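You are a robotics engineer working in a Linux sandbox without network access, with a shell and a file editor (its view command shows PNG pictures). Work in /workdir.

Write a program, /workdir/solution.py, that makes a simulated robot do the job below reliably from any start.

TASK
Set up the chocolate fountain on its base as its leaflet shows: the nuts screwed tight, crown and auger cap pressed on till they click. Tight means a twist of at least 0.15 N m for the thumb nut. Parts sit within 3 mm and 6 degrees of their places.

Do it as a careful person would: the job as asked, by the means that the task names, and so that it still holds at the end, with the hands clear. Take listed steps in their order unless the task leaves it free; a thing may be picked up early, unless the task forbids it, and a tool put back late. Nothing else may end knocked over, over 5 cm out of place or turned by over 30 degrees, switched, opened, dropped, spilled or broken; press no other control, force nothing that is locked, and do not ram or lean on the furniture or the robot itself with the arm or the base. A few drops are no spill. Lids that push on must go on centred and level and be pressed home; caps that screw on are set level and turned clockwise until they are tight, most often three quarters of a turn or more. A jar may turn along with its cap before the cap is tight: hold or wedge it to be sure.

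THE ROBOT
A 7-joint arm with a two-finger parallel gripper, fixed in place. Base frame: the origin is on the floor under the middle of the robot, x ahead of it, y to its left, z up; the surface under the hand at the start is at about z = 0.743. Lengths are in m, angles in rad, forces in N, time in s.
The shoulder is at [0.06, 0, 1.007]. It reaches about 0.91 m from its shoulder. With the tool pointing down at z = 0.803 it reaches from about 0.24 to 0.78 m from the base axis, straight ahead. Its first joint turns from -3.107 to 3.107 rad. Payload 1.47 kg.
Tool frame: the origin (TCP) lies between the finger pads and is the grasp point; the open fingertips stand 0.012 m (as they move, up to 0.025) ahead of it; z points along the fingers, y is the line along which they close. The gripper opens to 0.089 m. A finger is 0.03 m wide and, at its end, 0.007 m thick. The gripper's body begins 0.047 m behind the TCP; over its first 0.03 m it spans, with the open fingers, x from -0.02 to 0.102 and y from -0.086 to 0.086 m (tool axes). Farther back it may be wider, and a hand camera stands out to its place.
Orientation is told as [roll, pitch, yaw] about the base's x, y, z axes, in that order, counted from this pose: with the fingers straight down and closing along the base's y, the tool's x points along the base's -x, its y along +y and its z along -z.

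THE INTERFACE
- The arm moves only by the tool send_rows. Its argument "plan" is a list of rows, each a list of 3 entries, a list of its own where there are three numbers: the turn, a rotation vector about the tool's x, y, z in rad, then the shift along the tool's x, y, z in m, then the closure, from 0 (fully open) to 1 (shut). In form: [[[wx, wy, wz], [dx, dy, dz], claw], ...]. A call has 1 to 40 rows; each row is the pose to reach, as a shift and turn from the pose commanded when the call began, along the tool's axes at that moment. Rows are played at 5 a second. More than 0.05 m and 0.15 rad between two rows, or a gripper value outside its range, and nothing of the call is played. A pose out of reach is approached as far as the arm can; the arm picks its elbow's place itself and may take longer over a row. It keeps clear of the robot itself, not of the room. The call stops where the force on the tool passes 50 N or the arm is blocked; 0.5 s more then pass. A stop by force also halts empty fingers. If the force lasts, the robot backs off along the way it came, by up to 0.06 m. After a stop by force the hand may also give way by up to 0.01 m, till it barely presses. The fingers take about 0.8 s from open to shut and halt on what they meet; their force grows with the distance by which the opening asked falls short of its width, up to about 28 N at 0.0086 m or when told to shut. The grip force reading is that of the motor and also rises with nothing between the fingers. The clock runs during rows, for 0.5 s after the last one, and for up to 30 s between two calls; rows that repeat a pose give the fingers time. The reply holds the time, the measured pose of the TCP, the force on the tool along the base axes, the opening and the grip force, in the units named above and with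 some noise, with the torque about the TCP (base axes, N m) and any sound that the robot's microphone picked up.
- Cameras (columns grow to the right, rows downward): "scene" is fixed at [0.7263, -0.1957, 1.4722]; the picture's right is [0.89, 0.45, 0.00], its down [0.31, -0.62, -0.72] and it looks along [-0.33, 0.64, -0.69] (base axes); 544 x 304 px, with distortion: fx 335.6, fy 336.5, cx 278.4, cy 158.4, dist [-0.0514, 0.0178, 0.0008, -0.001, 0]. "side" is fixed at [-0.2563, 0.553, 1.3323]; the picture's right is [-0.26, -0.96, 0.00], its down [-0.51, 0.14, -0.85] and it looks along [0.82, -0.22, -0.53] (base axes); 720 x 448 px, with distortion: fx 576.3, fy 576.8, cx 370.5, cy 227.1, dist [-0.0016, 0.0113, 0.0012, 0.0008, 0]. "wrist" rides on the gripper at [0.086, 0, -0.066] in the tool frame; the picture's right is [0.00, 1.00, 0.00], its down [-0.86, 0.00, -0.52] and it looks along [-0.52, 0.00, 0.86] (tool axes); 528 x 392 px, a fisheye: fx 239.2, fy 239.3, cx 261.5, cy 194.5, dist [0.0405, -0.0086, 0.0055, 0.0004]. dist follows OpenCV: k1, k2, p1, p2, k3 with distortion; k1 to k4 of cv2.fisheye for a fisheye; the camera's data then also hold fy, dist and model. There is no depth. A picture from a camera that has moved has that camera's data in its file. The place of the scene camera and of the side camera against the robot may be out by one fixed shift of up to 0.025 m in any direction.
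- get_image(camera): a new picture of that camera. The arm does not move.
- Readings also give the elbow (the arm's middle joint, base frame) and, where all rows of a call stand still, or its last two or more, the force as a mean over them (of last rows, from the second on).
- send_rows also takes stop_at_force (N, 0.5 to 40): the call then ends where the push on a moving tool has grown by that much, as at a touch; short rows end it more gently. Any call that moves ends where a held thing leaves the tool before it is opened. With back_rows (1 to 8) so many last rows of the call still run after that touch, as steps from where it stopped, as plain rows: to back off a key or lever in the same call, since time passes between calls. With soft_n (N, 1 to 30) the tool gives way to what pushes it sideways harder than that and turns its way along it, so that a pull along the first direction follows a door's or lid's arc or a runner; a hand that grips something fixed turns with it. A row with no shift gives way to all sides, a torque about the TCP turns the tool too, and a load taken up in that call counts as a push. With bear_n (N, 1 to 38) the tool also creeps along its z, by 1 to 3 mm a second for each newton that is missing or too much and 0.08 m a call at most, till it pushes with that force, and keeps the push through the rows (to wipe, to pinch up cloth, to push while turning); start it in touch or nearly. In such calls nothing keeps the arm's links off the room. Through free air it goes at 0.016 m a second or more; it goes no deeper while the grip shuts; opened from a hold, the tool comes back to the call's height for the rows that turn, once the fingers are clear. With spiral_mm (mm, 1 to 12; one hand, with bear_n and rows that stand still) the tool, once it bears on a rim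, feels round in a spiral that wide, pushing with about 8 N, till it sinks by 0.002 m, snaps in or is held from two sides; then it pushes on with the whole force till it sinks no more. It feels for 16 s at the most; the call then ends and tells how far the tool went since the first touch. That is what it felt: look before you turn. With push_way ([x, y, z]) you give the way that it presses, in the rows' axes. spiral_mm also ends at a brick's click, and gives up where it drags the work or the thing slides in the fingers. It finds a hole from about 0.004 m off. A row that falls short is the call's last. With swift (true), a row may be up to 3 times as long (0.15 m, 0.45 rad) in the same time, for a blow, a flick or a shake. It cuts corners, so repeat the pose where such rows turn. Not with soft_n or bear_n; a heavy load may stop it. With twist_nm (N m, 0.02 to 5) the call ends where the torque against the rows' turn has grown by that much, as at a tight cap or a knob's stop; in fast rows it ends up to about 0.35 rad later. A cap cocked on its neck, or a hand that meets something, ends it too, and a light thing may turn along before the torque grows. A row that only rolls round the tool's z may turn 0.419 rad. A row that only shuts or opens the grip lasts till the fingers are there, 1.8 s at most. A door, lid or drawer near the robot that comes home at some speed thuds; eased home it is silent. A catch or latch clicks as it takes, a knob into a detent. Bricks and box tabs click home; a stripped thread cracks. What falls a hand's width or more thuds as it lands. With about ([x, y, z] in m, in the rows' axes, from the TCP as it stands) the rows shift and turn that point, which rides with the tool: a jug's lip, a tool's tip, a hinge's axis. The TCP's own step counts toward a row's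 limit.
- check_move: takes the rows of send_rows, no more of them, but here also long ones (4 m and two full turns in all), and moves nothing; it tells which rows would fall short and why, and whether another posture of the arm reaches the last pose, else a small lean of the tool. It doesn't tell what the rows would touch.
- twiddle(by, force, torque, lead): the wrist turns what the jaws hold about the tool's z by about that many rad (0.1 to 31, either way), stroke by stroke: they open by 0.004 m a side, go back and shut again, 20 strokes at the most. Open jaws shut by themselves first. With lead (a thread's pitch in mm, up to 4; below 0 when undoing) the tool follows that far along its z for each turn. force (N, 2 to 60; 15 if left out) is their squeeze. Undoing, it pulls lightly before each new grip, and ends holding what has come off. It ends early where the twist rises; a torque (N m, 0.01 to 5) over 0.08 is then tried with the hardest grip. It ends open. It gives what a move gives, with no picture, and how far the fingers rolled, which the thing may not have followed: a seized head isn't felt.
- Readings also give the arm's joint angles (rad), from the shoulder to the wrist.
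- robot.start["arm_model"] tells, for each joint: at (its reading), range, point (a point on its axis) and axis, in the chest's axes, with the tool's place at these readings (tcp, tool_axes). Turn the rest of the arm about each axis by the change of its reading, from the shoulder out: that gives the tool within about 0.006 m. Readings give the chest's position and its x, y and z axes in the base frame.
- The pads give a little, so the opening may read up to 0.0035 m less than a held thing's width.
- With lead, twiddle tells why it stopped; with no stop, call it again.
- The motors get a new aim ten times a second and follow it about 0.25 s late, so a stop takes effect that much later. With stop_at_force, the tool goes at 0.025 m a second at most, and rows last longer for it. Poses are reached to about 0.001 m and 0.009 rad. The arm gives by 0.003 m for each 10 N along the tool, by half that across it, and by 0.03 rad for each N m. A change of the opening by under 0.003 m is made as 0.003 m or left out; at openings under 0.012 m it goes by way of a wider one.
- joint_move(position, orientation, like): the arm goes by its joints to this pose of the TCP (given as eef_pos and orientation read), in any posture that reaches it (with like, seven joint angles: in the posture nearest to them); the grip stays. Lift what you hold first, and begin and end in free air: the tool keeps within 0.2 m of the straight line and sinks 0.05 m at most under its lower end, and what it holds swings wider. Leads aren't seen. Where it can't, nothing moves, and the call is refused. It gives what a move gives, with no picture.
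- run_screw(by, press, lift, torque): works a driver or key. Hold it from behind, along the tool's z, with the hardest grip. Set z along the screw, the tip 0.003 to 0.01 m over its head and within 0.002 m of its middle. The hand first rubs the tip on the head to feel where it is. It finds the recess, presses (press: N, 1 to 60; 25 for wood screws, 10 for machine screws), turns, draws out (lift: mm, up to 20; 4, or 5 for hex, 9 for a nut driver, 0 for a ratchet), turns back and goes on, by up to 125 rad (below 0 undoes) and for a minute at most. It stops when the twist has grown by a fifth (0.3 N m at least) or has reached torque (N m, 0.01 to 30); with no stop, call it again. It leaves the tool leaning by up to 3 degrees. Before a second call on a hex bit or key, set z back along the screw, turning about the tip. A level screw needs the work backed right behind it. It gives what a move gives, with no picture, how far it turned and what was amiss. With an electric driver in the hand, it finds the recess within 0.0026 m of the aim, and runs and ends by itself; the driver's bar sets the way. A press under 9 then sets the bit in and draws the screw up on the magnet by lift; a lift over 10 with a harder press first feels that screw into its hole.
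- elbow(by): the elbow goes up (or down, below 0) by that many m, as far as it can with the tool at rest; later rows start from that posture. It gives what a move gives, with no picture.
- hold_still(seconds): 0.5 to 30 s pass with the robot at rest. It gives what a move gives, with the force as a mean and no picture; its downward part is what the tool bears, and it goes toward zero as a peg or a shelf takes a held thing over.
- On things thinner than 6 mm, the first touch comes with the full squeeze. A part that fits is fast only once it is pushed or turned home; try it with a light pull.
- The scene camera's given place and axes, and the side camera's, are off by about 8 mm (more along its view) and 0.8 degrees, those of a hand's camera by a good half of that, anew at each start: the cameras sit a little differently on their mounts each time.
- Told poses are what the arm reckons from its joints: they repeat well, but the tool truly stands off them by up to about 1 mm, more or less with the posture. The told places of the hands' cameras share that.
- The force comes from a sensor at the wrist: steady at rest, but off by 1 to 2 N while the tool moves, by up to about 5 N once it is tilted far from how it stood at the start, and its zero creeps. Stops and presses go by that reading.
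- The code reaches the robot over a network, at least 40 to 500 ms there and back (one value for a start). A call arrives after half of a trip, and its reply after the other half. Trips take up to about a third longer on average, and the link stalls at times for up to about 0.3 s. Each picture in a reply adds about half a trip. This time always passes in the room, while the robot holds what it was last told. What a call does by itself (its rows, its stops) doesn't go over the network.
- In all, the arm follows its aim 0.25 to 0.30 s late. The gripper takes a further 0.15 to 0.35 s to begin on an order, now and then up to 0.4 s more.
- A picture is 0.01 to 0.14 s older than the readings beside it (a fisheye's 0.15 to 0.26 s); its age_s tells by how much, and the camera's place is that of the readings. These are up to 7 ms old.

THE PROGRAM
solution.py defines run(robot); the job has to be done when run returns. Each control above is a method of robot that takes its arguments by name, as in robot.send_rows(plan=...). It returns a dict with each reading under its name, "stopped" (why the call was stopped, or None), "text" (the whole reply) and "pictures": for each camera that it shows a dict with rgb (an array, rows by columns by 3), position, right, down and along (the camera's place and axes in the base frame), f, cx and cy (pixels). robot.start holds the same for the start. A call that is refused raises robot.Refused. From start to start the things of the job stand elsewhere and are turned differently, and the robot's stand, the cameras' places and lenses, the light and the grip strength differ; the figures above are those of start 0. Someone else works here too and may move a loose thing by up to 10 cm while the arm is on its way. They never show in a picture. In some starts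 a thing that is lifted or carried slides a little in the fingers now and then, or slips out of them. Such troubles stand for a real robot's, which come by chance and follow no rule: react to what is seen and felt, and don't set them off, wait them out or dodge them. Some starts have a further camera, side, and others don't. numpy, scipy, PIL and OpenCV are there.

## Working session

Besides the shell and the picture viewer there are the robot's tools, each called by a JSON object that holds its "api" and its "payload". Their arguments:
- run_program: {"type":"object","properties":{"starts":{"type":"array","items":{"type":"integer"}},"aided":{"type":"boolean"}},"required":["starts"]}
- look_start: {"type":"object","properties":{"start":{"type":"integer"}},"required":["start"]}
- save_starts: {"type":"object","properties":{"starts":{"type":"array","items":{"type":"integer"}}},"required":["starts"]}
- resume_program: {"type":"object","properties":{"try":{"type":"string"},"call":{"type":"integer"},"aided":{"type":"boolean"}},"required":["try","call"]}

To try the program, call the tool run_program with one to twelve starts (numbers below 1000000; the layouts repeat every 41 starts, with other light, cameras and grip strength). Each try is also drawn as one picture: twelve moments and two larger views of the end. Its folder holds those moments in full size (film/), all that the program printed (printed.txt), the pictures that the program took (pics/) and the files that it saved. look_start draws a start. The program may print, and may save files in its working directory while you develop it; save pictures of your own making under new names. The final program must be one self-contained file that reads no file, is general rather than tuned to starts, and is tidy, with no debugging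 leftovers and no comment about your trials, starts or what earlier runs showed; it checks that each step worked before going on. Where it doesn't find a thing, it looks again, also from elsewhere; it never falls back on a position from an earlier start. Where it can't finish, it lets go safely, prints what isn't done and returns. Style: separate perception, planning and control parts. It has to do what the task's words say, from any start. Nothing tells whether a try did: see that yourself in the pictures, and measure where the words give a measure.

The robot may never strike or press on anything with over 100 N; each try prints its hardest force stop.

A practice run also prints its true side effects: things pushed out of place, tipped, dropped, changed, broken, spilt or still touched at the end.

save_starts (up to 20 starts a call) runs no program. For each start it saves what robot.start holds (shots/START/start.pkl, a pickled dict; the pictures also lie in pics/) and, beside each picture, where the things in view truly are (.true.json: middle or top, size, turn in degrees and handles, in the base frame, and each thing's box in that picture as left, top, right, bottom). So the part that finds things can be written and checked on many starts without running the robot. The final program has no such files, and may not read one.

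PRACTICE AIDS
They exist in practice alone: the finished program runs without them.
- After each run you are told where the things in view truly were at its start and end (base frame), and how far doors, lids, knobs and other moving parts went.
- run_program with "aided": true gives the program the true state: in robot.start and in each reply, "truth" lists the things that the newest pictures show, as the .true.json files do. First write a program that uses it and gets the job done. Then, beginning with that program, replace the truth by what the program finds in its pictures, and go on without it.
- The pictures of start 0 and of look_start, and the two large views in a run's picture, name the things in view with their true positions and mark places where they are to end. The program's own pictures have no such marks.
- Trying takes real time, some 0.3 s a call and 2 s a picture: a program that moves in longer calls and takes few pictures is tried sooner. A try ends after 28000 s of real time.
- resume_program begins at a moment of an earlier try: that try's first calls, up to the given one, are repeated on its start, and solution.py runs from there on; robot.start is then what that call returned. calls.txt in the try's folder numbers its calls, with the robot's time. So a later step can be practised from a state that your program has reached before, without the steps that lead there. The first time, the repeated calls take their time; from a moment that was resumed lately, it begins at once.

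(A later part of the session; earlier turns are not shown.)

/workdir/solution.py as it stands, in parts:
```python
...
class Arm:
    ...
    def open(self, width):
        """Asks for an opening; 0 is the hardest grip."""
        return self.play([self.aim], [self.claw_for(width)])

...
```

{"api": "run_program", "payload": {"starts": [93,94,96,97,98,99,100,101,102,103,104,105], "aided": false}}

```text
start 93: the program ran to its end; ended at 1540 s after 747 calls; force stops 0; side effects: none; picture: runs/043_start93/film.png
truly, at the start (base frame, m): fountain base middle [0.677, 0.313, 0.791], turned -45.0 degrees; shaft seal middle [0.404, 0.471, 0.746], turned 102.0 degrees; fountain auger middle [0.521, 0.356, 0.824], turned -45.0 degrees; fountain tower middle [0.564, 0.508, 0.822], turned -112.0 degrees; crumb screen middle [0.402, 0.327, 0.755], turned -45.0 degrees; largest tier middle [0.845, 0.218, 0.756], turned 40.0 degrees; large tier middle [0.704, -0.027, 0.756], turned 50.0 degrees; small tier middle [0.746, 0.133, 0.756], turned -43.0 degrees; smallest tier middle [0.622, 0.159, 0.756], turned -49.0 degrees; thumb nut middle [0.561, 0.375, 0.751], turned 56.0 degrees; thumb nut middle [0.656, 0.074, 0.751], turned -161.0 degrees; thumb nut middle [0.611, 0.05, 0.751], turned -84.0 degrees; fountain crown middle [0.515, 0.206, 0.754], turned -58.0 degrees; auger cap middle [0.806, 0.075, 0.757], turned -21.0 degrees
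truly, at the end (base frame, m): fountain base middle [0.649, 0.3, 0.791], turned -49.0 degrees; shaft seal middle [0.649, 0.3, 0.82], turned 75.0 degrees; fountain auger middle [0.649, 0.3, 0.906], turned -49.0 degrees; fountain tower middle [0.651, 0.288, 0.894], turned -169.0 degrees; crumb screen middle [0.648, 0.3, 0.827], turned -61.0 degrees; largest tier middle [0.649, 0.3, 0.865], turned 60.0 degrees; large tier middle [0.649, 0.299, 0.894], turned 80.0 degrees; small tier middle [0.649, 0.299, 0.921], turned -22.0 degrees; smallest tier middle [0.649, 0.3, 0.947], turned -38.0 degrees; thumb nut middle [0.603, 0.316, 0.827], turned -3.0 degrees; thumb nut middle [0.658, 0.252, 0.827], turned 144.0 degrees; thumb nut middle [0.686, 0.332, 0.827], turned 90.0 degrees; fountain crown middle [0.649, 0.3, 0.975], turned -61.0 degrees; auger cap middle [0.649, 0.3, 0.986], turned 0.0 degrees; chocolate fountain leaflet middle [0.914, 0.44, 0.873], turned -47.0 degrees

start 94: the program ran to its end; ended at 1667 s after 675 calls; force stops 0; side effects: none; picture: runs/043_start94/film.png
truly, at the start (base frame, m): fountain base middle [0.606, 0.384, 0.791], turned -45.0 degrees; shaft seal middle [0.376, 0.292, 0.748], turned -30.0 degrees; fountain auger middle [0.451, 0.426, 0.824], turned -45.0 degrees; fountain tower middle [0.509, 0.6, 0.822], turned 57.0 degrees; crumb screen middle [0.298, 0.406, 0.755], turned 102.0 degrees; largest tier middle [0.777, 0.285, 0.756], turned -158.0 degrees; large tier middle [0.608, 0.074, 0.756], turned -141.0 degrees; small tier middle [0.673, 0.181, 0.756], turned -48.0 degrees; smallest tier middle [0.534, 0.217, 0.756], turned -51.0 degrees; thumb nut middle [0.501, 0.278, 0.751], turned 42.0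 degrees; thumb nut middle [0.467, 0.192, 0.751], turned -47.0 degrees; thumb nut middle [0.506, 0.471, 0.751], turned -101.0 degrees; fountain crown middle [0.441, 0.32, 0.754], turned 65.0 degrees; auger cap middle [0.485, 0.144, 0.757], turned 16.0 degrees; lantern cell middle [0.72, -0.013, 0.774], turned -45.0 degrees; lantern cell middle [0.768, 0.035, 0.774], turned -45.0 degrees
truly, at the end (base frame, m): fountain base middle [0.595, 0.381, 0.791], turned -52.0 degrees; shaft seal middle [0.596, 0.381, 0.82], turned -43.0 degrees; fountain auger middle [0.595, 0.381, 0.906], turned -54.0 degrees; fountain tower middle [0.584, 0.386, 0.894], turned 68.0 degrees; crumb screen middle [0.594, 0.382, 0.827], turned 80.0 degrees; largest tier middle [0.595, 0.382, 0.865], turned -140.0 degrees; large tier middle [0.595, 0.381, 0.894], turned -114.0 degrees; small tier middle [0.596, 0.381, 0.921], turned -30.0 degrees; smallest tier middle [0.595, 0.382, 0.947], turned -44.0 degrees; thumb nut middle [0.634, 0.411, 0.827], turned -170.0 degrees; thumb nut middle [0.55, 0.4, 0.827], turned 63.0 degrees; thumb nut middle [0.602, 0.333, 0.827], turned -5.0 degrees; fountain crown middle [0.595, 0.381, 0.975], turned 65.0 degrees; auger cap middle [0.595, 0.381, 0.986], turned 33.0 degrees; chocolate fountain leaflet middle [0.879, 0.507, 0.873], turned -48.0 degrees

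start 96: the program ran to its end; ended at 1821 s after 743 calls; force stops 0; side effects: none; picture: runs/043_start96/film.png
truly, at the start (base frame, m): fountain base middle [0.535, 0.455, 0.791], turned -45.0 degrees; shaft seal middle [0.283, 0.604, 0.748], turned 111.0 degrees; fountain auger middle [0.38, 0.497, 0.824], turned -45.0 degrees; fountain tower middle [0.427, 0.611, 0.822], turned 96.0 degrees; crumb screen middle [0.253, 0.451, 0.755], turned -118.0 degrees; largest tier middle [0.774, 0.352, 0.756], turned 43.0 degrees; large tier middle [0.557, 0.193, 0.756], turned -52.0 degrees; small tier middle [0.663, 0.268, 0.756], turned -121.0 degrees; smallest tier middle [0.452, 0.278, 0.756], turned -44.0 degrees; thumb nut middle [0.332, 0.283, 0.751], turned 119.0 degrees; thumb nut middle [0.419, 0.184, 0.748], turned 33.0 degrees; thumb nut middle [0.37, 0.236, 0.75], turned -116.0 degrees; fountain crown middle [0.38, 0.388, 0.754], turned -52.0 degrees; auger cap middle [0.407, 0.325, 0.757], turned 137.0 degrees
truly, at the end (base frame, m): fountain base middle [0.558, 0.435, 0.791], turned -47.0 degrees; shaft seal middle [0.558, 0.435, 0.82], turned 84.0 degrees; fountain auger middle [0.558, 0.435, 0.906], turned -45.0 degrees; fountain tower middle [0.547, 0.439, 0.894], turned 73.0 degrees; crumb screen middle [0.558, 0.435, 0.827], turned -143.0 degrees; largest tier middle [0.558, 0.435, 0.865], turned 66.0 degrees; large tier middle [0.558, 0.435, 0.894], turned -29.0 degrees; small tier middle [0.558, 0.435, 0.921], turned -108.0 degrees; smallest tier middle [0.558, 0.435, 0.947], turned -43.0 degrees; thumb nut middle [0.511, 0.45, 0.827], turned -106.0 degrees; thumb nut middle [0.594, 0.469, 0.827], turned -38.0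 degrees; thumb nut middle [0.569, 0.388, 0.827], turned 119.0 degrees; fountain crown middle [0.558, 0.435, 0.975], turned -56.0 degrees; auger cap middle [0.558, 0.435, 0.986], turned 130.0 degrees; chocolate fountain leaflet middle [0.731, 0.697, 0.873], turned -47.0 degrees
Once more: the smallest tier did not come up: stopped in row 6: the held thing left the tool; the commanded pose is now the measured one.

start 97: the program ran to its end; ended at 1621 s after 649 calls; force stops 0; side effects: none; picture: runs/043_start97/film.png
truly, at the start (base frame, m): fountain base middle [0.569, 0.361, 0.791], turned -47.0 degrees; shaft seal middle [0.362, 0.171, 0.747], turned -83.0 degrees; fountain auger middle [0.415, 0.391, 0.824], turned -45.0 degrees; fountain tower middle [0.439, 0.503, 0.822], turned 65.0 degrees; crumb screen middle [0.289, 0.367, 0.755], turned -41.0 degrees; largest tier middle [0.722, 0.253, 0.756], turned -36.0 degrees; large tier middle [0.598, 0.042, 0.756], turned -45.0 degrees; small tier middle [0.619, 0.168, 0.756], turned -45.0 degrees; smallest tier middle [0.499, 0.195, 0.756], turned -45.0 degrees; thumb nut middle [0.418, 0.216, 0.751], turned -52.0 degrees; thumb nut middle [0.545, 0.136, 0.751], turned 59.0 degrees; thumb nut middle [0.475, 0.123, 0.751], turned -35.0 degrees; fountain crown middle [0.449, 0.274, 0.754], turned -57.0 degrees; auger cap middle [0.505, 0.091, 0.757], turned -51.0 degrees
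truly, at the end (base frame, m): fountain base middle [0.569, 0.37, 0.791], turned -56.0 degrees; shaft seal middle [0.569, 0.37, 0.82], turned -88.0 degrees; fountain auger middle [0.569, 0.37, 0.906], turned -57.0 degrees; fountain tower middle [0.558, 0.376, 0.894], turned 64.0 degrees; crumb screen middle [0.568, 0.37, 0.827], turned -66.0 degrees; largest tier middle [0.568, 0.37, 0.865], turned -22.0 degrees; large tier middle [0.569, 0.371, 0.894], turned -11.0 degrees; small tier middle [0.569, 0.371, 0.921], turned -31.0 degrees; smallest tier middle [0.569, 0.37, 0.947], turned -32.0 degrees; thumb nut middle [0.572, 0.321, 0.827], turned -85.0 degrees; thumb nut middle [0.609, 0.397, 0.827], turned -169.0 degrees; thumb nut middle [0.525, 0.392, 0.827], turned 147.0 degrees; fountain crown middle [0.569, 0.371, 0.975], turned -53.0 degrees; auger cap middle [0.569, 0.371, 0.986], turned -27.0 degrees; chocolate fountain leaflet middle [0.82, 0.472, 0.873], turned -48.0 degrees

start 98: the program ran to its end; ended at 2824 s after 1203 calls; force stops 0; side effects: none; picture: runs/043_start98/film.png
truly, at the start (base frame, m): fountain base middle [0.645, 0.35, 0.791], turned -43.0 degrees; shaft seal middle [0.457, 0.23, 0.748], turned 134.0 degrees; fountain auger middle [0.486, 0.391, 0.824], turned -45.0 degrees; fountain tower middle [0.503, 0.49, 0.822], turned -41.0 degrees; crumb screen middle [0.354, 0.368, 0.755], turned -42.0 degrees; largest tier middle [0.819, 0.203, 0.756], turned -45.0 degrees; large tier middle [0.669, 0.042, 0.756], turned -45.0 degrees; small tier middle [0.69, 0.168, 0.756], turned -45.0 degrees; smallest tier middle [0.583, 0.196, 0.756], turned -45.0 degrees; thumb nut middle [0.552, 0.051, 0.749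], turned -79.0 degrees; thumb nut middle [0.725, 0.249, 0.751], turned -123.0 degrees; thumb nut middle [0.409, 0.261, 0.751], turned 135.0 degrees; fountain crown middle [0.485, 0.29, 0.754], turned 65.0 degrees; auger cap middle [0.743, 0.097, 0.757], turned -4.0 degrees
truly, at the end (base frame, m): fountain base middle [0.63, 0.317, 0.791], turned -40.0 degrees; shaft seal middle [0.63, 0.317, 0.82], turned 143.0 degrees; fountain auger middle [0.63, 0.316, 0.906], turned -40.0 degrees; fountain tower middle [0.638, 0.326, 0.894], turned -40.0 degrees; crumb screen middle [0.63, 0.317, 0.827], turned -61.0 degrees; largest tier middle [0.63, 0.316, 0.865], turned -25.0 degrees; large tier middle [0.63, 0.317, 0.894], turned -15.0 degrees; small tier middle [0.63, 0.317, 0.921], turned -35.0 degrees; smallest tier middle [0.63, 0.316, 0.947], turned -38.0 degrees; thumb nut middle [0.661, 0.354, 0.827], turned -46.0 degrees; thumb nut middle [0.647, 0.271, 0.827], turned -133.0 degrees; thumb nut middle [0.582, 0.325, 0.827], turned 143.0 degrees; fountain crown middle [0.63, 0.317, 0.975], turned 55.0 degrees; auger cap middle [0.63, 0.317, 0.986], turned 16.0 degrees; chocolate fountain leaflet middle [0.784, 0.582, 0.873], turned -36.0 degrees
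Once more: the thumb nut left the fingers.
Once more: the fingers met something on their way to the thumb nut.
Once more: the fingers met something on their way to the thumb nut.
Once more: the fingers met something on their way to the thumb nut.
Once more: the fingers met something on their way to the thumb nut.

start 99: the program ran to its end; ended at 1845 s after 831 calls; force stops 0; side effects: none; picture: runs/043_start99/film.png
truly, at the start (base frame, m): fountain base middle [0.606, 0.384, 0.791], turned -45.0 degrees; shaft seal middle [0.405, 0.199, 0.747], turned 63.0 degrees; fountain auger middle [0.451, 0.426, 0.824], turned -45.0 degrees; fountain tower middle [0.529, 0.56, 0.822], turned 62.0 degrees; crumb screen middle [0.351, 0.375, 0.755], turned 142.0 degrees; largest tier middle [0.8, 0.295, 0.756], turned 90.0 degrees; large tier middle [0.627, 0.052, 0.756], turned -123.0 degrees; small tier middle [0.67, 0.202, 0.756], turned -23.0 degrees; smallest tier middle [0.547, 0.232, 0.756], turned -45.0 degrees; thumb nut middle [0.381, 0.525, 0.751], turned 85.0 degrees; thumb nut middle [0.525, 0.078, 0.748], turned -41.0 degrees; thumb nut middle [0.441, 0.165, 0.75], turned -68.0 degrees; fountain crown middle [0.464, 0.274, 0.754], turned -34.0 degrees; auger cap middle [0.727, 0.128, 0.757], turned -20.0 degrees
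truly, at the end (base frame, m): fountain base middle [0.589, 0.4, 0.791], turned -37.0 degrees; shaft seal middle [0.589, 0.4, 0.82], turned 15.0 degrees; fountain auger middle [0.589, 0.4, 0.906], turned -37.0 degrees; fountain tower middle [0.578, 0.402, 0.894], turned 82.0 degrees; crumb screen middle [0.589, 0.401, 0.827], turned 127.0 degrees; largest tier middle [0.589, 0.4, 0.865], turned 112.0 degrees; large tier middle [0.59, 0.4, 0.894], turned -91.0 degrees; small tier middle [0.59, 0.4, 0.921], turned -10.0 degrees; smallest tier middle [0.589, 0.4, 0.947], turned -33.0 degrees; thumb nut middle [0.608, 0.355, 0.827], turned 169.0 degrees; thumb nut middle [0.619, 0.439, 0.827], turned 135.0 degrees; thumb nut middle [0.54, 0.406, 0.827], turned 52.0 degrees; fountain crown middle [0.59, 0.4, 0.975], turned -30.0 degrees; auger cap middle [0.59, 0.4, 0.986], turned 3.0 degrees; chocolate fountain leaflet middle [0.781, 0.622, 0.873], turned -46.0 degrees
Once more: the shaft seal does not sit right.
Once more: the thumb nut is no longer where it was.

start 100: the program ran to its end; ended at 1778 s after 690 calls; force stops 0; side effects: none; picture: runs/043_start100/film.png
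truly, at the start (base frame, m): fountain base middle [0.537, 0.322, 0.791], turned -43.0 degrees; shaft seal middle [0.38, 0.19, 0.748], turned -34.0 degrees; fountain auger middle [0.38, 0.356, 0.824], turned -45.0 degrees; fountain tower middle [0.39, 0.491, 0.822], turned -146.0 degrees; crumb screen middle [0.25, 0.337, 0.755], turned -45.0 degrees; largest tier middle [0.713, 0.168, 0.756], turned -45.0 degrees; large tier middle [0.563, 0.007, 0.756], turned -45.0 degrees; small tier middle [0.584, 0.133, 0.756], turned -45.0 degrees; smallest tier middle [0.477, 0.161, 0.756], turned -45.0 degrees; thumb nut middle [0.411, 0.127, 0.751], turned -58.0 degrees; thumb nut middle [0.465, 0.429, 0.751], turned -139.0 degrees; thumb nut middle [0.359, 0.267, 0.751], turned 178.0 degrees; fountain crown middle [0.423, 0.232, 0.754], turned -52.0 degrees; auger cap middle [0.452, 0.058, 0.757], turned 16.0 degrees; lantern cell middle [0.649, -0.084, 0.774], turned -45.0 degrees
truly, at the end (base frame, m): fountain base middle [0.516, 0.321, 0.791], turned -43.0 degrees; shaft seal middle [0.516, 0.321, 0.82], turned -26.0 degrees; fountain auger middle [0.516, 0.321, 0.906], turned -41.0 degrees; fountain tower middle [0.52, 0.31, 0.894], turned -162.0 degrees; crumb screen middle [0.516, 0.321, 0.827], turned -79.0 degrees; largest tier middle [0.516, 0.321, 0.865], turned -18.0 degrees; large tier middle [0.517, 0.321, 0.894], turned -18.0 degrees; small tier middle [0.516, 0.321, 0.921], turned -31.0 degrees; smallest tier middle [0.517, 0.321, 0.947], turned -19.0 degrees; thumb nut middle [0.531, 0.274, 0.827], turned -69.0 degrees; thumb nut middle [0.468, 0.332, 0.827], turned 171.0 degrees; fountain crown middle [0.517, 0.321, 0.975], turned -44.0 degrees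; auger cap middle [0.517, 0.321, 0.986], turned 43.0 degrees; chocolate fountain leaflet middle [0.675, 0.527, 0.873], turned -43.0 degrees
Once more: the smallest tier is no longer where it was.

start 101: the program ran to its end; ended at 1516 s after 669 calls; force stops 1, the hardest at 50 N; side effects: none; picture: runs/043_start101/film.png
truly, at the start (base frame, m): fountain base middle [0.616, -0.259, 0.791], turned -92.0 degrees; shaft seal middle [0.464, -0.22, 0.748], turned -64.0 degrees; fountain auger middle [0.47, -0.117, 0.824], turned -90.0 degrees; fountain tower middle [0.58, -0.082, 0.822], turned 23.0 degrees; crumb screen middle [0.364, -0.049, 0.755], turned -88.0 degrees; largest tier middle [0.573, -0.485, 0.756], turned -90.0 degrees; large tier middle [0.353, -0.493, 0.756], turned -90.0 degrees; small tier middle [0.457, -0.419, 0.756], turned -90.0 degrees; smallest tier middle [0.439, -0.317, 0.756], turned -87.0 degrees; thumb nut middle [0.339, -0.265, 0.751], turned -170.0 degrees; thumb nut middle [0.288, -0.242, 0.751], turned 7.0 degrees; thumb nut middle [0.612, -0.389, 0.751], turned -31.0 degrees; fountain crown middle [0.348, -0.18, 0.754], turned 94.0 degrees; auger cap middle [0.347, -0.402, 0.757], turned -139.0 degrees
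truly, at the end (base frame, m): fountain base middle [0.619, -0.254, 0.791], turned -91.0 degrees; shaft seal middle [0.619, -0.254, 0.82], turned -55.0 degrees; fountain auger middle [0.619, -0.253, 0.906], turned -89.0 degrees; fountain tower middle [0.614, -0.243, 0.894], turned 29.0 degrees; crumb screen middle [0.62, -0.254, 0.827], turned -106.0 degrees; largest tier middle [0.62, -0.253, 0.865], turned -71.0 degrees; large tier middle [0.62, -0.253, 0.894], turned -51.0 degrees; small tier middle [0.619, -0.253, 0.921], turned -74.0 degrees; smallest tier middle [0.619, -0.254, 0.947], turned -77.0 degrees; thumb nut middle [0.595, -0.211, 0.827], turned -19.0 degrees; thumb nut middle [0.668, -0.254, 0.827], turned -16.0 degrees; thumb nut middle [0.594, -0.296, 0.827], turned -40.0 degrees; fountain crown middle [0.62, -0.253, 0.975], turned 102.0 degrees; auger cap middle [0.62, -0.253, 0.986], turned -109.0 degrees; chocolate fountain leaflet middle [0.847, -0.282, 0.873], turned -88.0 degrees

start 102: the program ran to its end; ended at 1538 s after 627 calls; force stops 0; side effects: none; picture: runs/043_start102/film.png
truly, at the start (base frame, m): fountain base middle [0.552, -0.095, 0.791], turned -92.0 degrees; shaft seal middle [0.39, -0.002, 0.748], turned 112.0 degrees; fountain auger middle [0.47, 0.033, 0.824], turned -90.0 degrees; fountain tower middle [0.648, 0.129, 0.821], turned -81.0 degrees; crumb screen middle [0.365, 0.111, 0.755], turned -90.0 degrees; largest tier middle [0.594, -0.327, 0.756], turned -83.0 degrees; large tier middle [0.353, -0.343, 0.756], turned -90.0 degrees; small tier middle [0.457, -0.269, 0.756], turned -90.0 degrees; smallest tier middle [0.491, 0.104, 0.756], turned 88.0 degrees; thumb nut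 middle [0.411, -0.194, 0.751], turned -74.0 degrees; thumb nut middle [0.274, -0.163, 0.75], turned -107.0 degrees; thumb nut middle [0.384, -0.067, 0.751], turned 103.0 degrees; fountain crown middle [0.346, -0.142, 0.754], turned -3.0 degrees; auger cap middle [0.441, -0.364, 0.757], turned -100.0 degrees; lantern cell middle [0.35, -0.468, 0.774], turned -90.0 degrees; lantern cell middle [0.418, -0.468, 0.774], turned -90.0 degrees
truly, at the end (base frame, m): fountain base middle [0.552, -0.095, 0.791], turned -92.0 degrees; shaft seal middle [0.552, -0.095, 0.82], turned 96.0 degrees; fountain auger middle [0.552, -0.095, 0.906], turned -93.0 degrees; fountain tower middle [0.564, -0.096, 0.894], turned -93.0 degrees; crumb screen middle [0.552, -0.095, 0.827], turned -125.0 degrees; largest tier middle [0.552, -0.095, 0.865], turned -56.0 degrees; large tier middle [0.552, -0.095, 0.894], turned -53.0 degrees; small tier middle [0.552, -0.096, 0.921], turned -73.0 degrees; smallest tier middle [0.552, -0.095, 0.947], turned 64.0 degrees; thumb nut middle [0.601, -0.097, 0.827], turned -3.0 degrees; thumb nut middle [0.529, -0.051, 0.827], turned -9.0 degrees; thumb nut middle [0.526, -0.136, 0.827], turned -108.0 degrees; fountain crown middle [0.552, -0.095, 0.975], turned 10.0 degrees; auger cap middle [0.552, -0.095, 0.986], turned -62.0 degrees; chocolate fountain leaflet middle [0.859, -0.103, 0.873], turned -90.0 degrees

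start 103: the program ran to its end; ended at 1561 s after 682 calls; force stops 0; side effects: none; picture: runs/043_start103/film.png
truly, at the start (base frame, m): fountain base middle [0.608, -0.054, 0.791], turned -174.0 degrees; shaft seal middle [0.314, 0.013, 0.748], turned -151.0 degrees; fountain auger middle [0.47, 0.033, 0.824], turned -90.0 degrees; fountain tower middle [0.553, 0.133, 0.822], turned -163.0 degrees; crumb screen middle [0.359, 0.113, 0.755], turned -90.0 degrees; largest tier middle [0.603, -0.283, 0.756], turned 103.0 degrees; large tier middle [0.353, -0.343, 0.756], turned -90.0 degrees; small tier middle [0.457, -0.269, 0.756], turned -90.0 degrees; smallest tier middle [0.44, -0.158, 0.756], turned -84.0 degrees; thumb nut middle [0.372, 0.01, 0.751], turned 124.0 degrees; thumb nut middle [0.287, -0.254, 0.751], turned -88.0 degrees; thumb nut middle [0.328, -0.083, 0.751], turned -117.0 degrees; fountain crown middle [0.446, -0.039, 0.754], turned -107.0 degrees; auger cap middle [0.353, -0.253, 0.757], turned 51.0 degrees; lantern cell middle [0.418, -0.468, 0.774], turned -90.0 degrees
truly, at the end (base frame, m): fountain base middle [0.608, -0.054, 0.791], turned -174.0 degrees; shaft seal middle [0.608, -0.054, 0.82], turned -157.0 degrees; fountain auger middle [0.608, -0.054, 0.906], turned -83.0 degrees; fountain tower middle [0.609, -0.066, 0.894], turned -174.0 degrees; crumb screen middle [0.608, -0.054, 0.827], turned -116.0 degrees; largest tier middle [0.608, -0.054, 0.865], turned 129.0 degrees; large tier middle [0.608, -0.054, 0.894], turned -34.0 degrees; small tier middle [0.609, -0.054, 0.921], turned -57.0 degrees; smallest tier middle [0.608, -0.055, 0.947], turned -68.0 degrees; thumb nut middle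 [0.563, -0.034, 0.827], turned 142.0 degrees; thumb nut middle [0.613, -0.102, 0.827], turned 140.0 degrees; thumb nut middle [0.647, -0.025, 0.827], turned -157.0 degrees; fountain crown middle [0.608, -0.054, 0.975], turned -111.0 degrees; auger cap middle [0.608, -0.054, 0.986], turned 87.0 degrees; chocolate fountain leaflet middle [0.851, -0.09, 0.873], turned -87.0 degrees
Once more: the crumb screen is no longer where it was.

start 104: the program ran to its end; ended at 1549 s after 764 calls; force stops 0; side effects: none; picture: runs/043_start104/film.png
truly, at the start (base frame, m): fountain base middle [0.563, 0.289, 0.791], turned -47.0 degrees; shaft seal middle [0.481, 0.392, 0.748], turned 75.0 degrees; fountain auger middle [0.415, 0.32, 0.824], turned -45.0 degrees; fountain tower middle [0.429, 0.459, 0.822], turned -45.0 degrees; crumb screen middle [0.309, 0.266, 0.755], turned 48.0 degrees; largest tier middle [0.748, 0.133, 0.756], turned -45.0 degrees; large tier middle [0.598, -0.028, 0.756], turned -45.0 degrees; small tier middle [0.619, 0.097, 0.756], turned -45.0 degrees; smallest tier middle [0.491, 0.128, 0.756], turned -142.0 degrees; thumb nut middle [0.376, 0.142, 0.751], turned 44.0 degrees; thumb nut middle [0.418, 0.043, 0.748], turned -145.0 degrees; thumb nut middle [0.656, 0.183, 0.751], turned 144.0 degrees; fountain crown middle [0.417, 0.181, 0.754], turned 53.0 degrees; auger cap middle [0.718, 0.228, 0.757], turned 41.0 degrees; lantern cell middle [0.684, -0.119, 0.774], turned -45.0 degrees; lantern cell middle [0.733, -0.071, 0.774], turned -45.0 degrees
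truly, at the end (base frame, m): fountain base middle [0.542, 0.291, 0.791], turned -46.0 degrees; shaft seal middle [0.543, 0.291, 0.82], turned 62.0 degrees; fountain auger middle [0.543, 0.291, 0.906], turned -45.0 degrees; fountain tower middle [0.551, 0.299, 0.894], turned -46.0 degrees; crumb screen middle [0.543, 0.29, 0.827], turned 33.0 degrees; largest tier middle [0.542, 0.291, 0.865], turned -21.0 degrees; large tier middle [0.543, 0.291, 0.894], turned -11.0 degrees; small tier middle [0.543, 0.291, 0.921], turned -21.0 degrees; smallest tier middle [0.543, 0.291, 0.947], turned -128.0 degrees; thumb nut middle [0.577, 0.325, 0.827], turned -167.0 degrees; thumb nut middle [0.495, 0.304, 0.827], turned 37.0 degrees; thumb nut middle [0.555, 0.243, 0.827], turned 95.0 degrees; fountain crown middle [0.543, 0.291, 0.975], turned 59.0 degrees; auger cap middle [0.543, 0.291, 0.986], turned -158.0 degrees; chocolate fountain leaflet middle [0.772, 0.472, 0.873], turned -35.0 degrees
Once more: the auger cap is no longer where it was.

start 105: the program ran to its end; ended at 1607 s after 680 calls; force stops 0; side effects: none; picture: runs/043_start105/film.png
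truly, at the start (base frame, m): fountain base middle [0.571, 0.419, 0.791], turned -45.0 degrees; shaft seal middle [0.445, 0.35, 0.748], turned -158.0 degrees; fountain auger middle [0.415, 0.462, 0.824], turned -45.0 degrees; fountain tower middle [0.467, 0.585, 0.822], turned -89.0 degrees; crumb screen middle [0.286, 0.443, 0.755], turned -45.0 degrees; largest tier middle [0.775, 0.33, 0.756], turned -23.0 degrees; large tier middle [0.573, 0.076, 0.756], turned -113.0 degrees; small tier middle [0.663, 0.215, 0.756], turned -87.0 degrees; smallest tier middle [0.511, 0.251, 0.756], turned -33.0 degrees; thumb nut middle [0.47, 0.134, 0.749], turned -97.0 degrees; thumb nut middle [0.403, 0.286, 0.751], turned 3.0 degrees; thumb nut middle [0.423, 0.18, 0.749], turned -105.0 degrees; fountain crown middle [0.354, 0.339, 0.754], turned -82.0 degrees; auger cap middle [0.406, 0.39, 0.757], turned 137.0 degrees
truly, at the end (base frame, m): fountain base middle [0.558, 0.433, 0.791], turned -43.0 degrees; shaft seal middle [0.558, 0.433, 0.82], turned -159.0 degrees; fountain auger middle [0.558, 0.434, 0.906], turned -45.0 degrees; fountain tower middle [0.562, 0.423, 0.894], turned -163.0 degrees; crumb screen middle [0.558, 0.434, 0.827], turned -66.0 degrees; largest tier middle [0.558, 0.433, 0.865], turned -7.0 degrees; large tier middle [0.559, 0.434, 0.894], turned -77.0 degrees; small tier middle [0.558, 0.433, 0.921], turned -61.0 degrees; smallest tier middle [0.558, 0.433, 0.947], turned -28.0 degrees; thumb nut middle [0.572, 0.386, 0.827], turned 131.0 degrees; thumb nut middle [0.51, 0.444, 0.827], turned 1.0 degrees; thumb nut middle [0.591, 0.469, 0.827], turned -78.0 degrees; fountain crown middle [0.558, 0.434, 0.975], turned -89.0 degrees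; auger cap middle [0.558, 0.434, 0.986], turned 133.0 degrees; chocolate fountain leaflet middle [0.726, 0.679, 0.873], turned -47.0 degrees
```

```bash
cd /workdir && cmp solution.py dev/final_043.py && echo same && python3 -c "import ast;ast.parse(open('solution.py').read());print('parses')" && wc -l solution.py && ls runs | tail -15 && echo ---100 && cat runs/043_start100/printed.txt | tail -30 && echo ---101 && cat runs/043_start101/printed.txt | tail -30 && ls runs/043_start101
```

```text
same
parses
2683 solution.py
042_start424
042_start430
042_start436
043_start100
043_start101
043_start102
043_start103
043_start104
043_start105
043_start93
043_start94
043_start96
043_start97
043_start98
043_start99
---100
Once more: the smallest tier is no longer where it was.
---101
calls.txt
film
film.png
pics
printed.txt
solution.py
```

View /workdir/runs/043_start100/film.png

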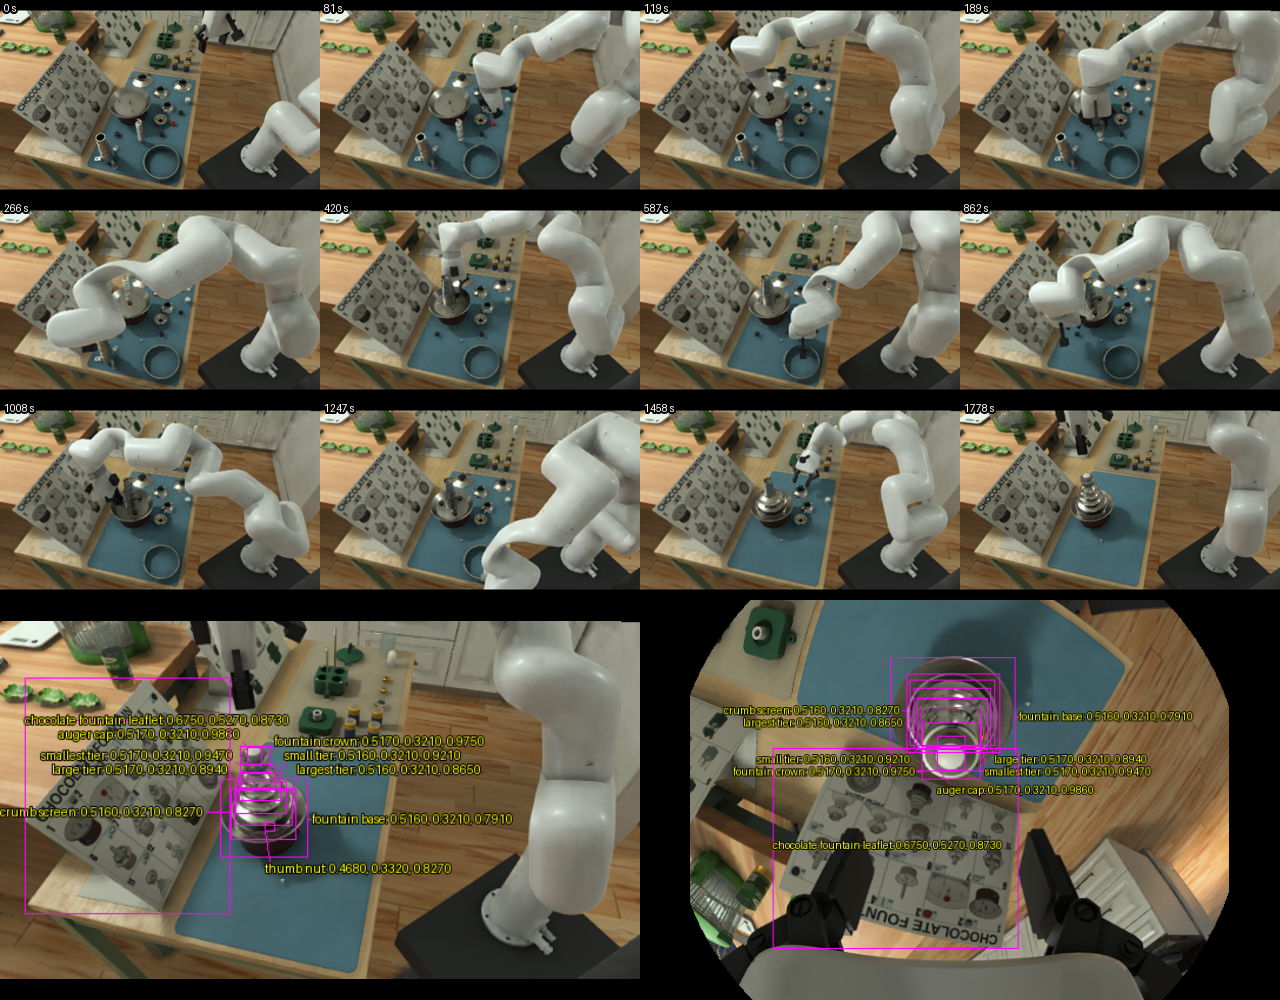

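View /workdir/runs/043_start101/film.png

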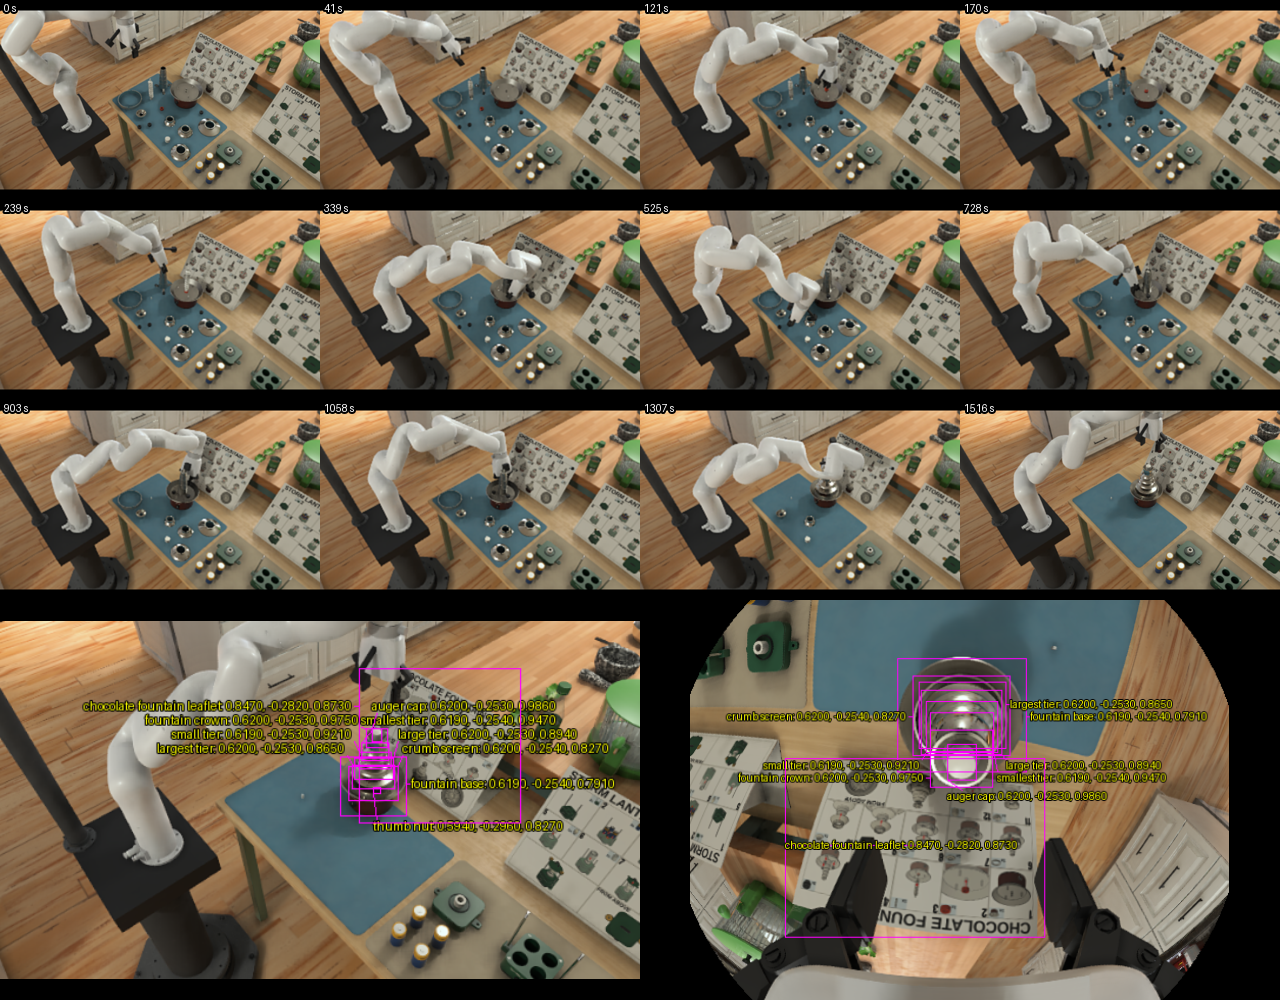

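```bash
cd /workdir && head -5 runs/043_start101/calls.txt && wc -l runs/043_start101/calls.txt && grep -n -i -E "force|50 N|block" runs/043_start101/calls.txt | grep -v stop_at_force | head -20; echo; echo --- 100; grep -n -i "twiddle" runs/043_start100/calls.txt | head -40; ls runs/043_start100/pics | wc -l; ls runs/043_start100/pics | tail -40; ls runs/043_start100/film
```

```text
1 8.6 s send_rows
2 10.1 s elbow
3 11.3 s hold_still
4 11.5 s get_image
5 12.8 s elbow
669 runs/043_start101/calls.txt

--- 100
182
640_wrist.json
640_wrist.png
643_wrist.json
643_wrist.png
646_wrist.json
646_wrist.png
650_wrist.json
650_wrist.png
653_wrist.json
653_wrist.png
659_wrist.json
659_wrist.png
666_wrist.json
666_wrist.png
674_wrist.json
674_wrist.png
677_wrist.json
677_wrist.png
680_wrist.json
680_wrist.png
686_wrist.json
686_wrist.png
690_wrist.json
690_wrist.png
696_wrist.json
696_wrist.png
711_wrist.json
711_wrist.png
715_wrist.json
715_wrist.png
718_wrist.json
718_wrist.png
724_wrist.json
724_wrist.png
728_wrist.json
728_wrist.png
734_wrist.json
734_wrist.png
750_wrist.json
750_wrist.png
00_0s.png
01_81s.png
02_119s.png
03_189s.png
04_266s.png
05_420s.png
06_587s.png
07_862s.png
08_1008s.png
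09_1247s.png
10_1458s.png
11_1778s.png
```

```bash
cd /workdir && awk '$2>1000 && $2<1400' runs/043_start100/calls.txt | grep -n get_image | head -60; awk '{print $4}' runs/043_start101/calls.txt | sort | uniq -c; awk 'NF>4' runs/043_start101/calls.txt | head
```

```text
88:448 1229.5 s get_image
93:453 1244.4 s get_image
97:457 1251.2 s get_image
103:463 1263.2 s get_image
107:467 1271.9 s get_image
113:473 1290.9 s get_image
119:479 1302.7 s get_image
123:483 1318.9 s get_image
126:486 1324.1 s get_image
132:492 1336.1 s get_image
136:496 1344.9 s get_image
139:499 1349.4 s get_image
146:506 1369.8 s get_image
151:511 1386.7 s get_image
154:514 1392.0 s get_image
      9 elbow
     82 get_image
     86 hold_still
    492 send_rows
```

```bash
cd /workdir && python3 - <<'E'
from PIL import Image, ImageDraw
import os
d='runs/043_start100/pics/'
ns=[448,463,467,473,479,483]
W,H=528,392
S=1.3
im=Image.new('RGB',(int(W*S)*3,int(H*S)*2))
for i,n in enumerate(ns):
    p=d+'%03d_wrist.png'%n
    if os.path.exists(p):
        a=Image.open(p).convert('RGB').resize((int(W*S),int(H*S)),Image.LANCZOS)
        ImageDraw.Draw(a).text((5,5),str(n),fill=(255,255,0))
        im.paste(a,((i%3)*int(W*S),(i//3)*int(H*S)))
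im.save('/tmp/s100_nuts.png')
E
```

```text
(no output)
```

View /tmp/s100_nuts.png

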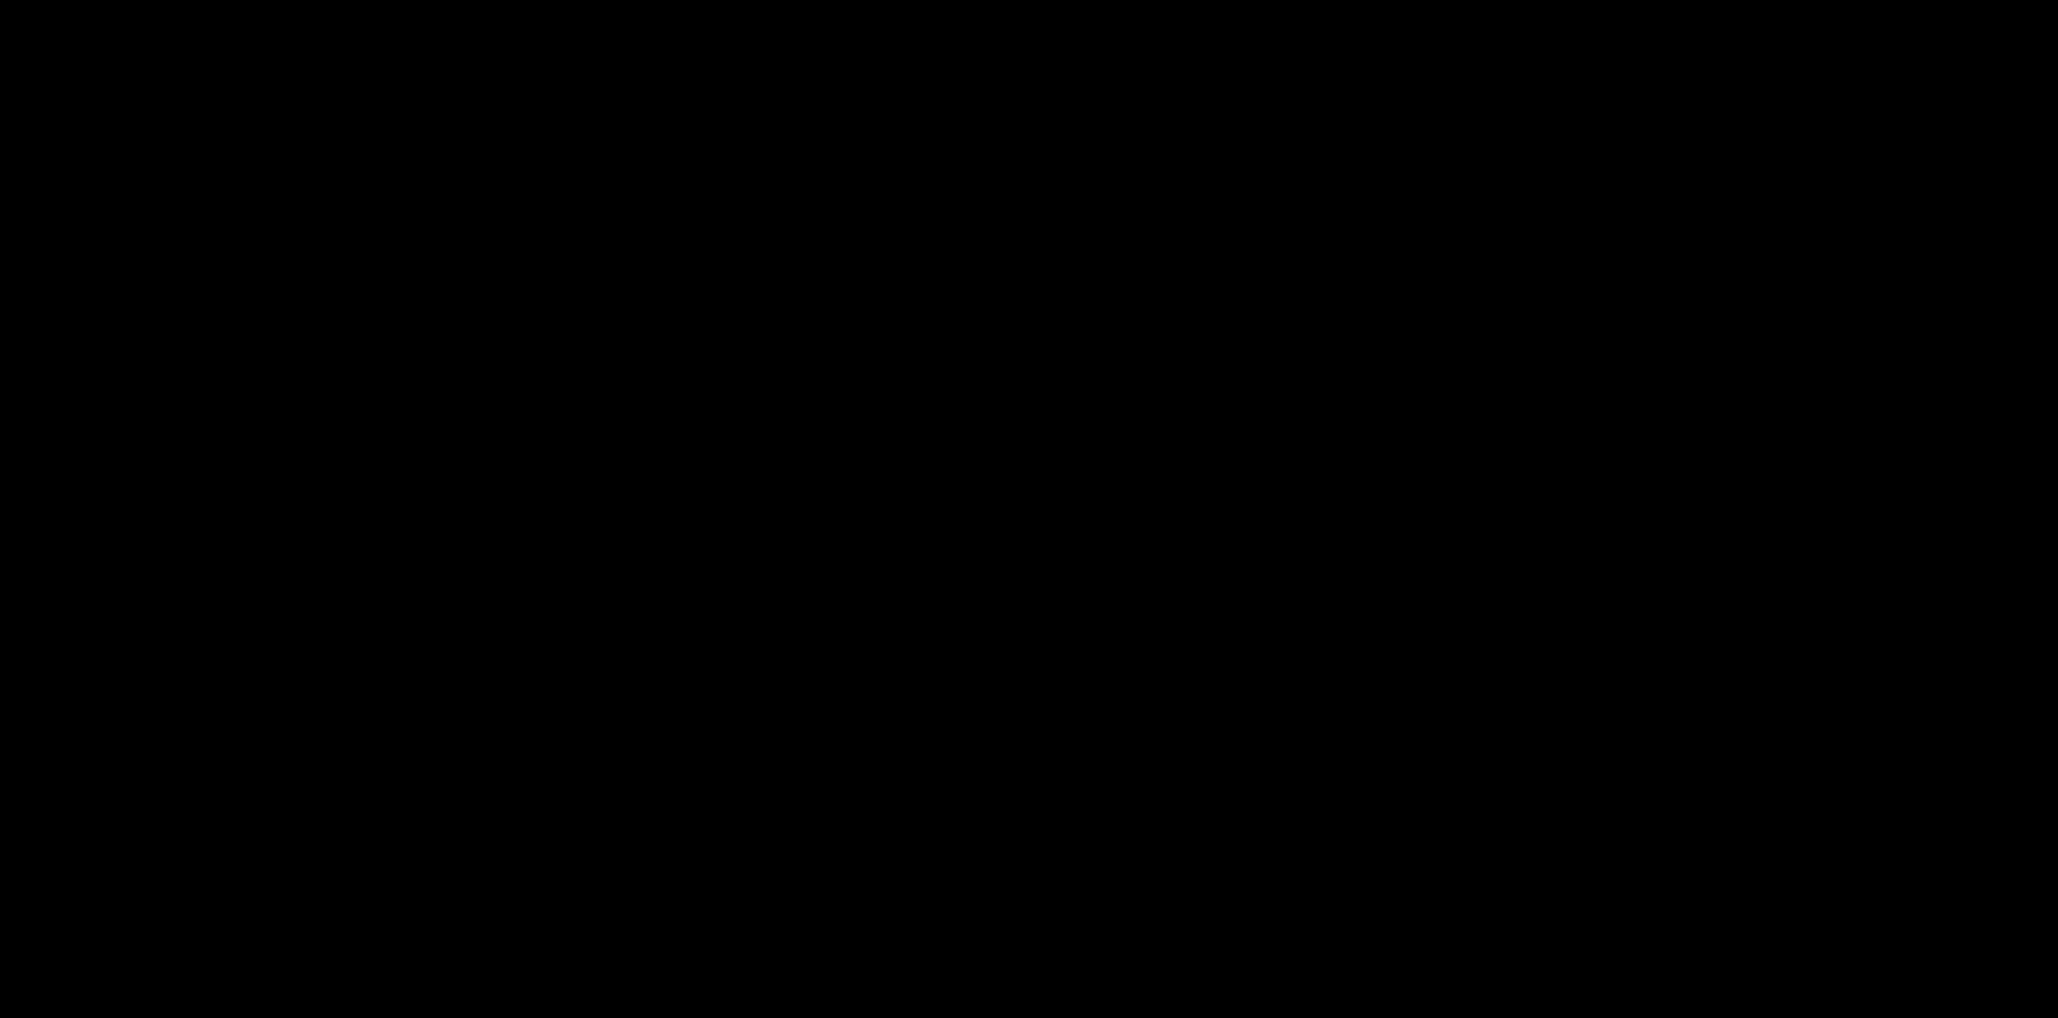

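```bash
cd /workdir && python3 - <<'E'
from PIL import Image, ImageDraw
import os,glob
d='runs/043_start100/'
calls=[l.split() for l in open(d+'calls.txt')]
g=[(int(c[0]),float(c[1])) for c in calls if c[3]=='get_image']
ps=sorted(glob.glob(d+'pics/*.png'))
print(len(g),len(ps),[os.path.basename(p) for p in ps[:6]])
ps=ps[-len(g):]
sel=[(p,t) for p,(n,t) in zip(ps,g) if 1225<t<1330]
print(sel)
W,H=528,392
S=1.2
im=Image.new('RGB',(int(W*S)*3,int(H*S)*3))
for i,(p,t) in enumerate(sel[:9]):
    a=Image.open(p).convert('RGB').resize((int(W*S),int(H*S)),Image.LANCZOS)
    ImageDraw.Draw(a).text((5,5),os.path.basename(p)+' %.0f'%t,fill=(255,255,0))
    im.paste(a,((i%3)*int(W*S),(i//3)*int(H*S)))
im.save('/tmp/s100_nuts_b.png')
E
```

```text
88 91 ['000_scene.png', '000_side.png', '000_wrist.png', '005_wrist.png', '009_wrist.png', '013_wrist.png']
[('runs/043_start100/pics/503_wrist.png', 1229.5), ('runs/043_start100/pics/508_wrist.png', 1244.4), ('runs/043_start100/pics/513_wrist.png', 1251.2), ('runs/043_start100/pics/519_wrist.png', 1263.2), ('runs/043_start100/pics/523_wrist.png', 1271.9), ('runs/043_start100/pics/529_wrist.png', 1290.9), ('runs/043_start100/pics/535_wrist.png', 1302.7), ('runs/043_start100/pics/540_wrist.png', 1318.9), ('runs/043_start100/pics/543_wrist.png', 1324.1)]
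```

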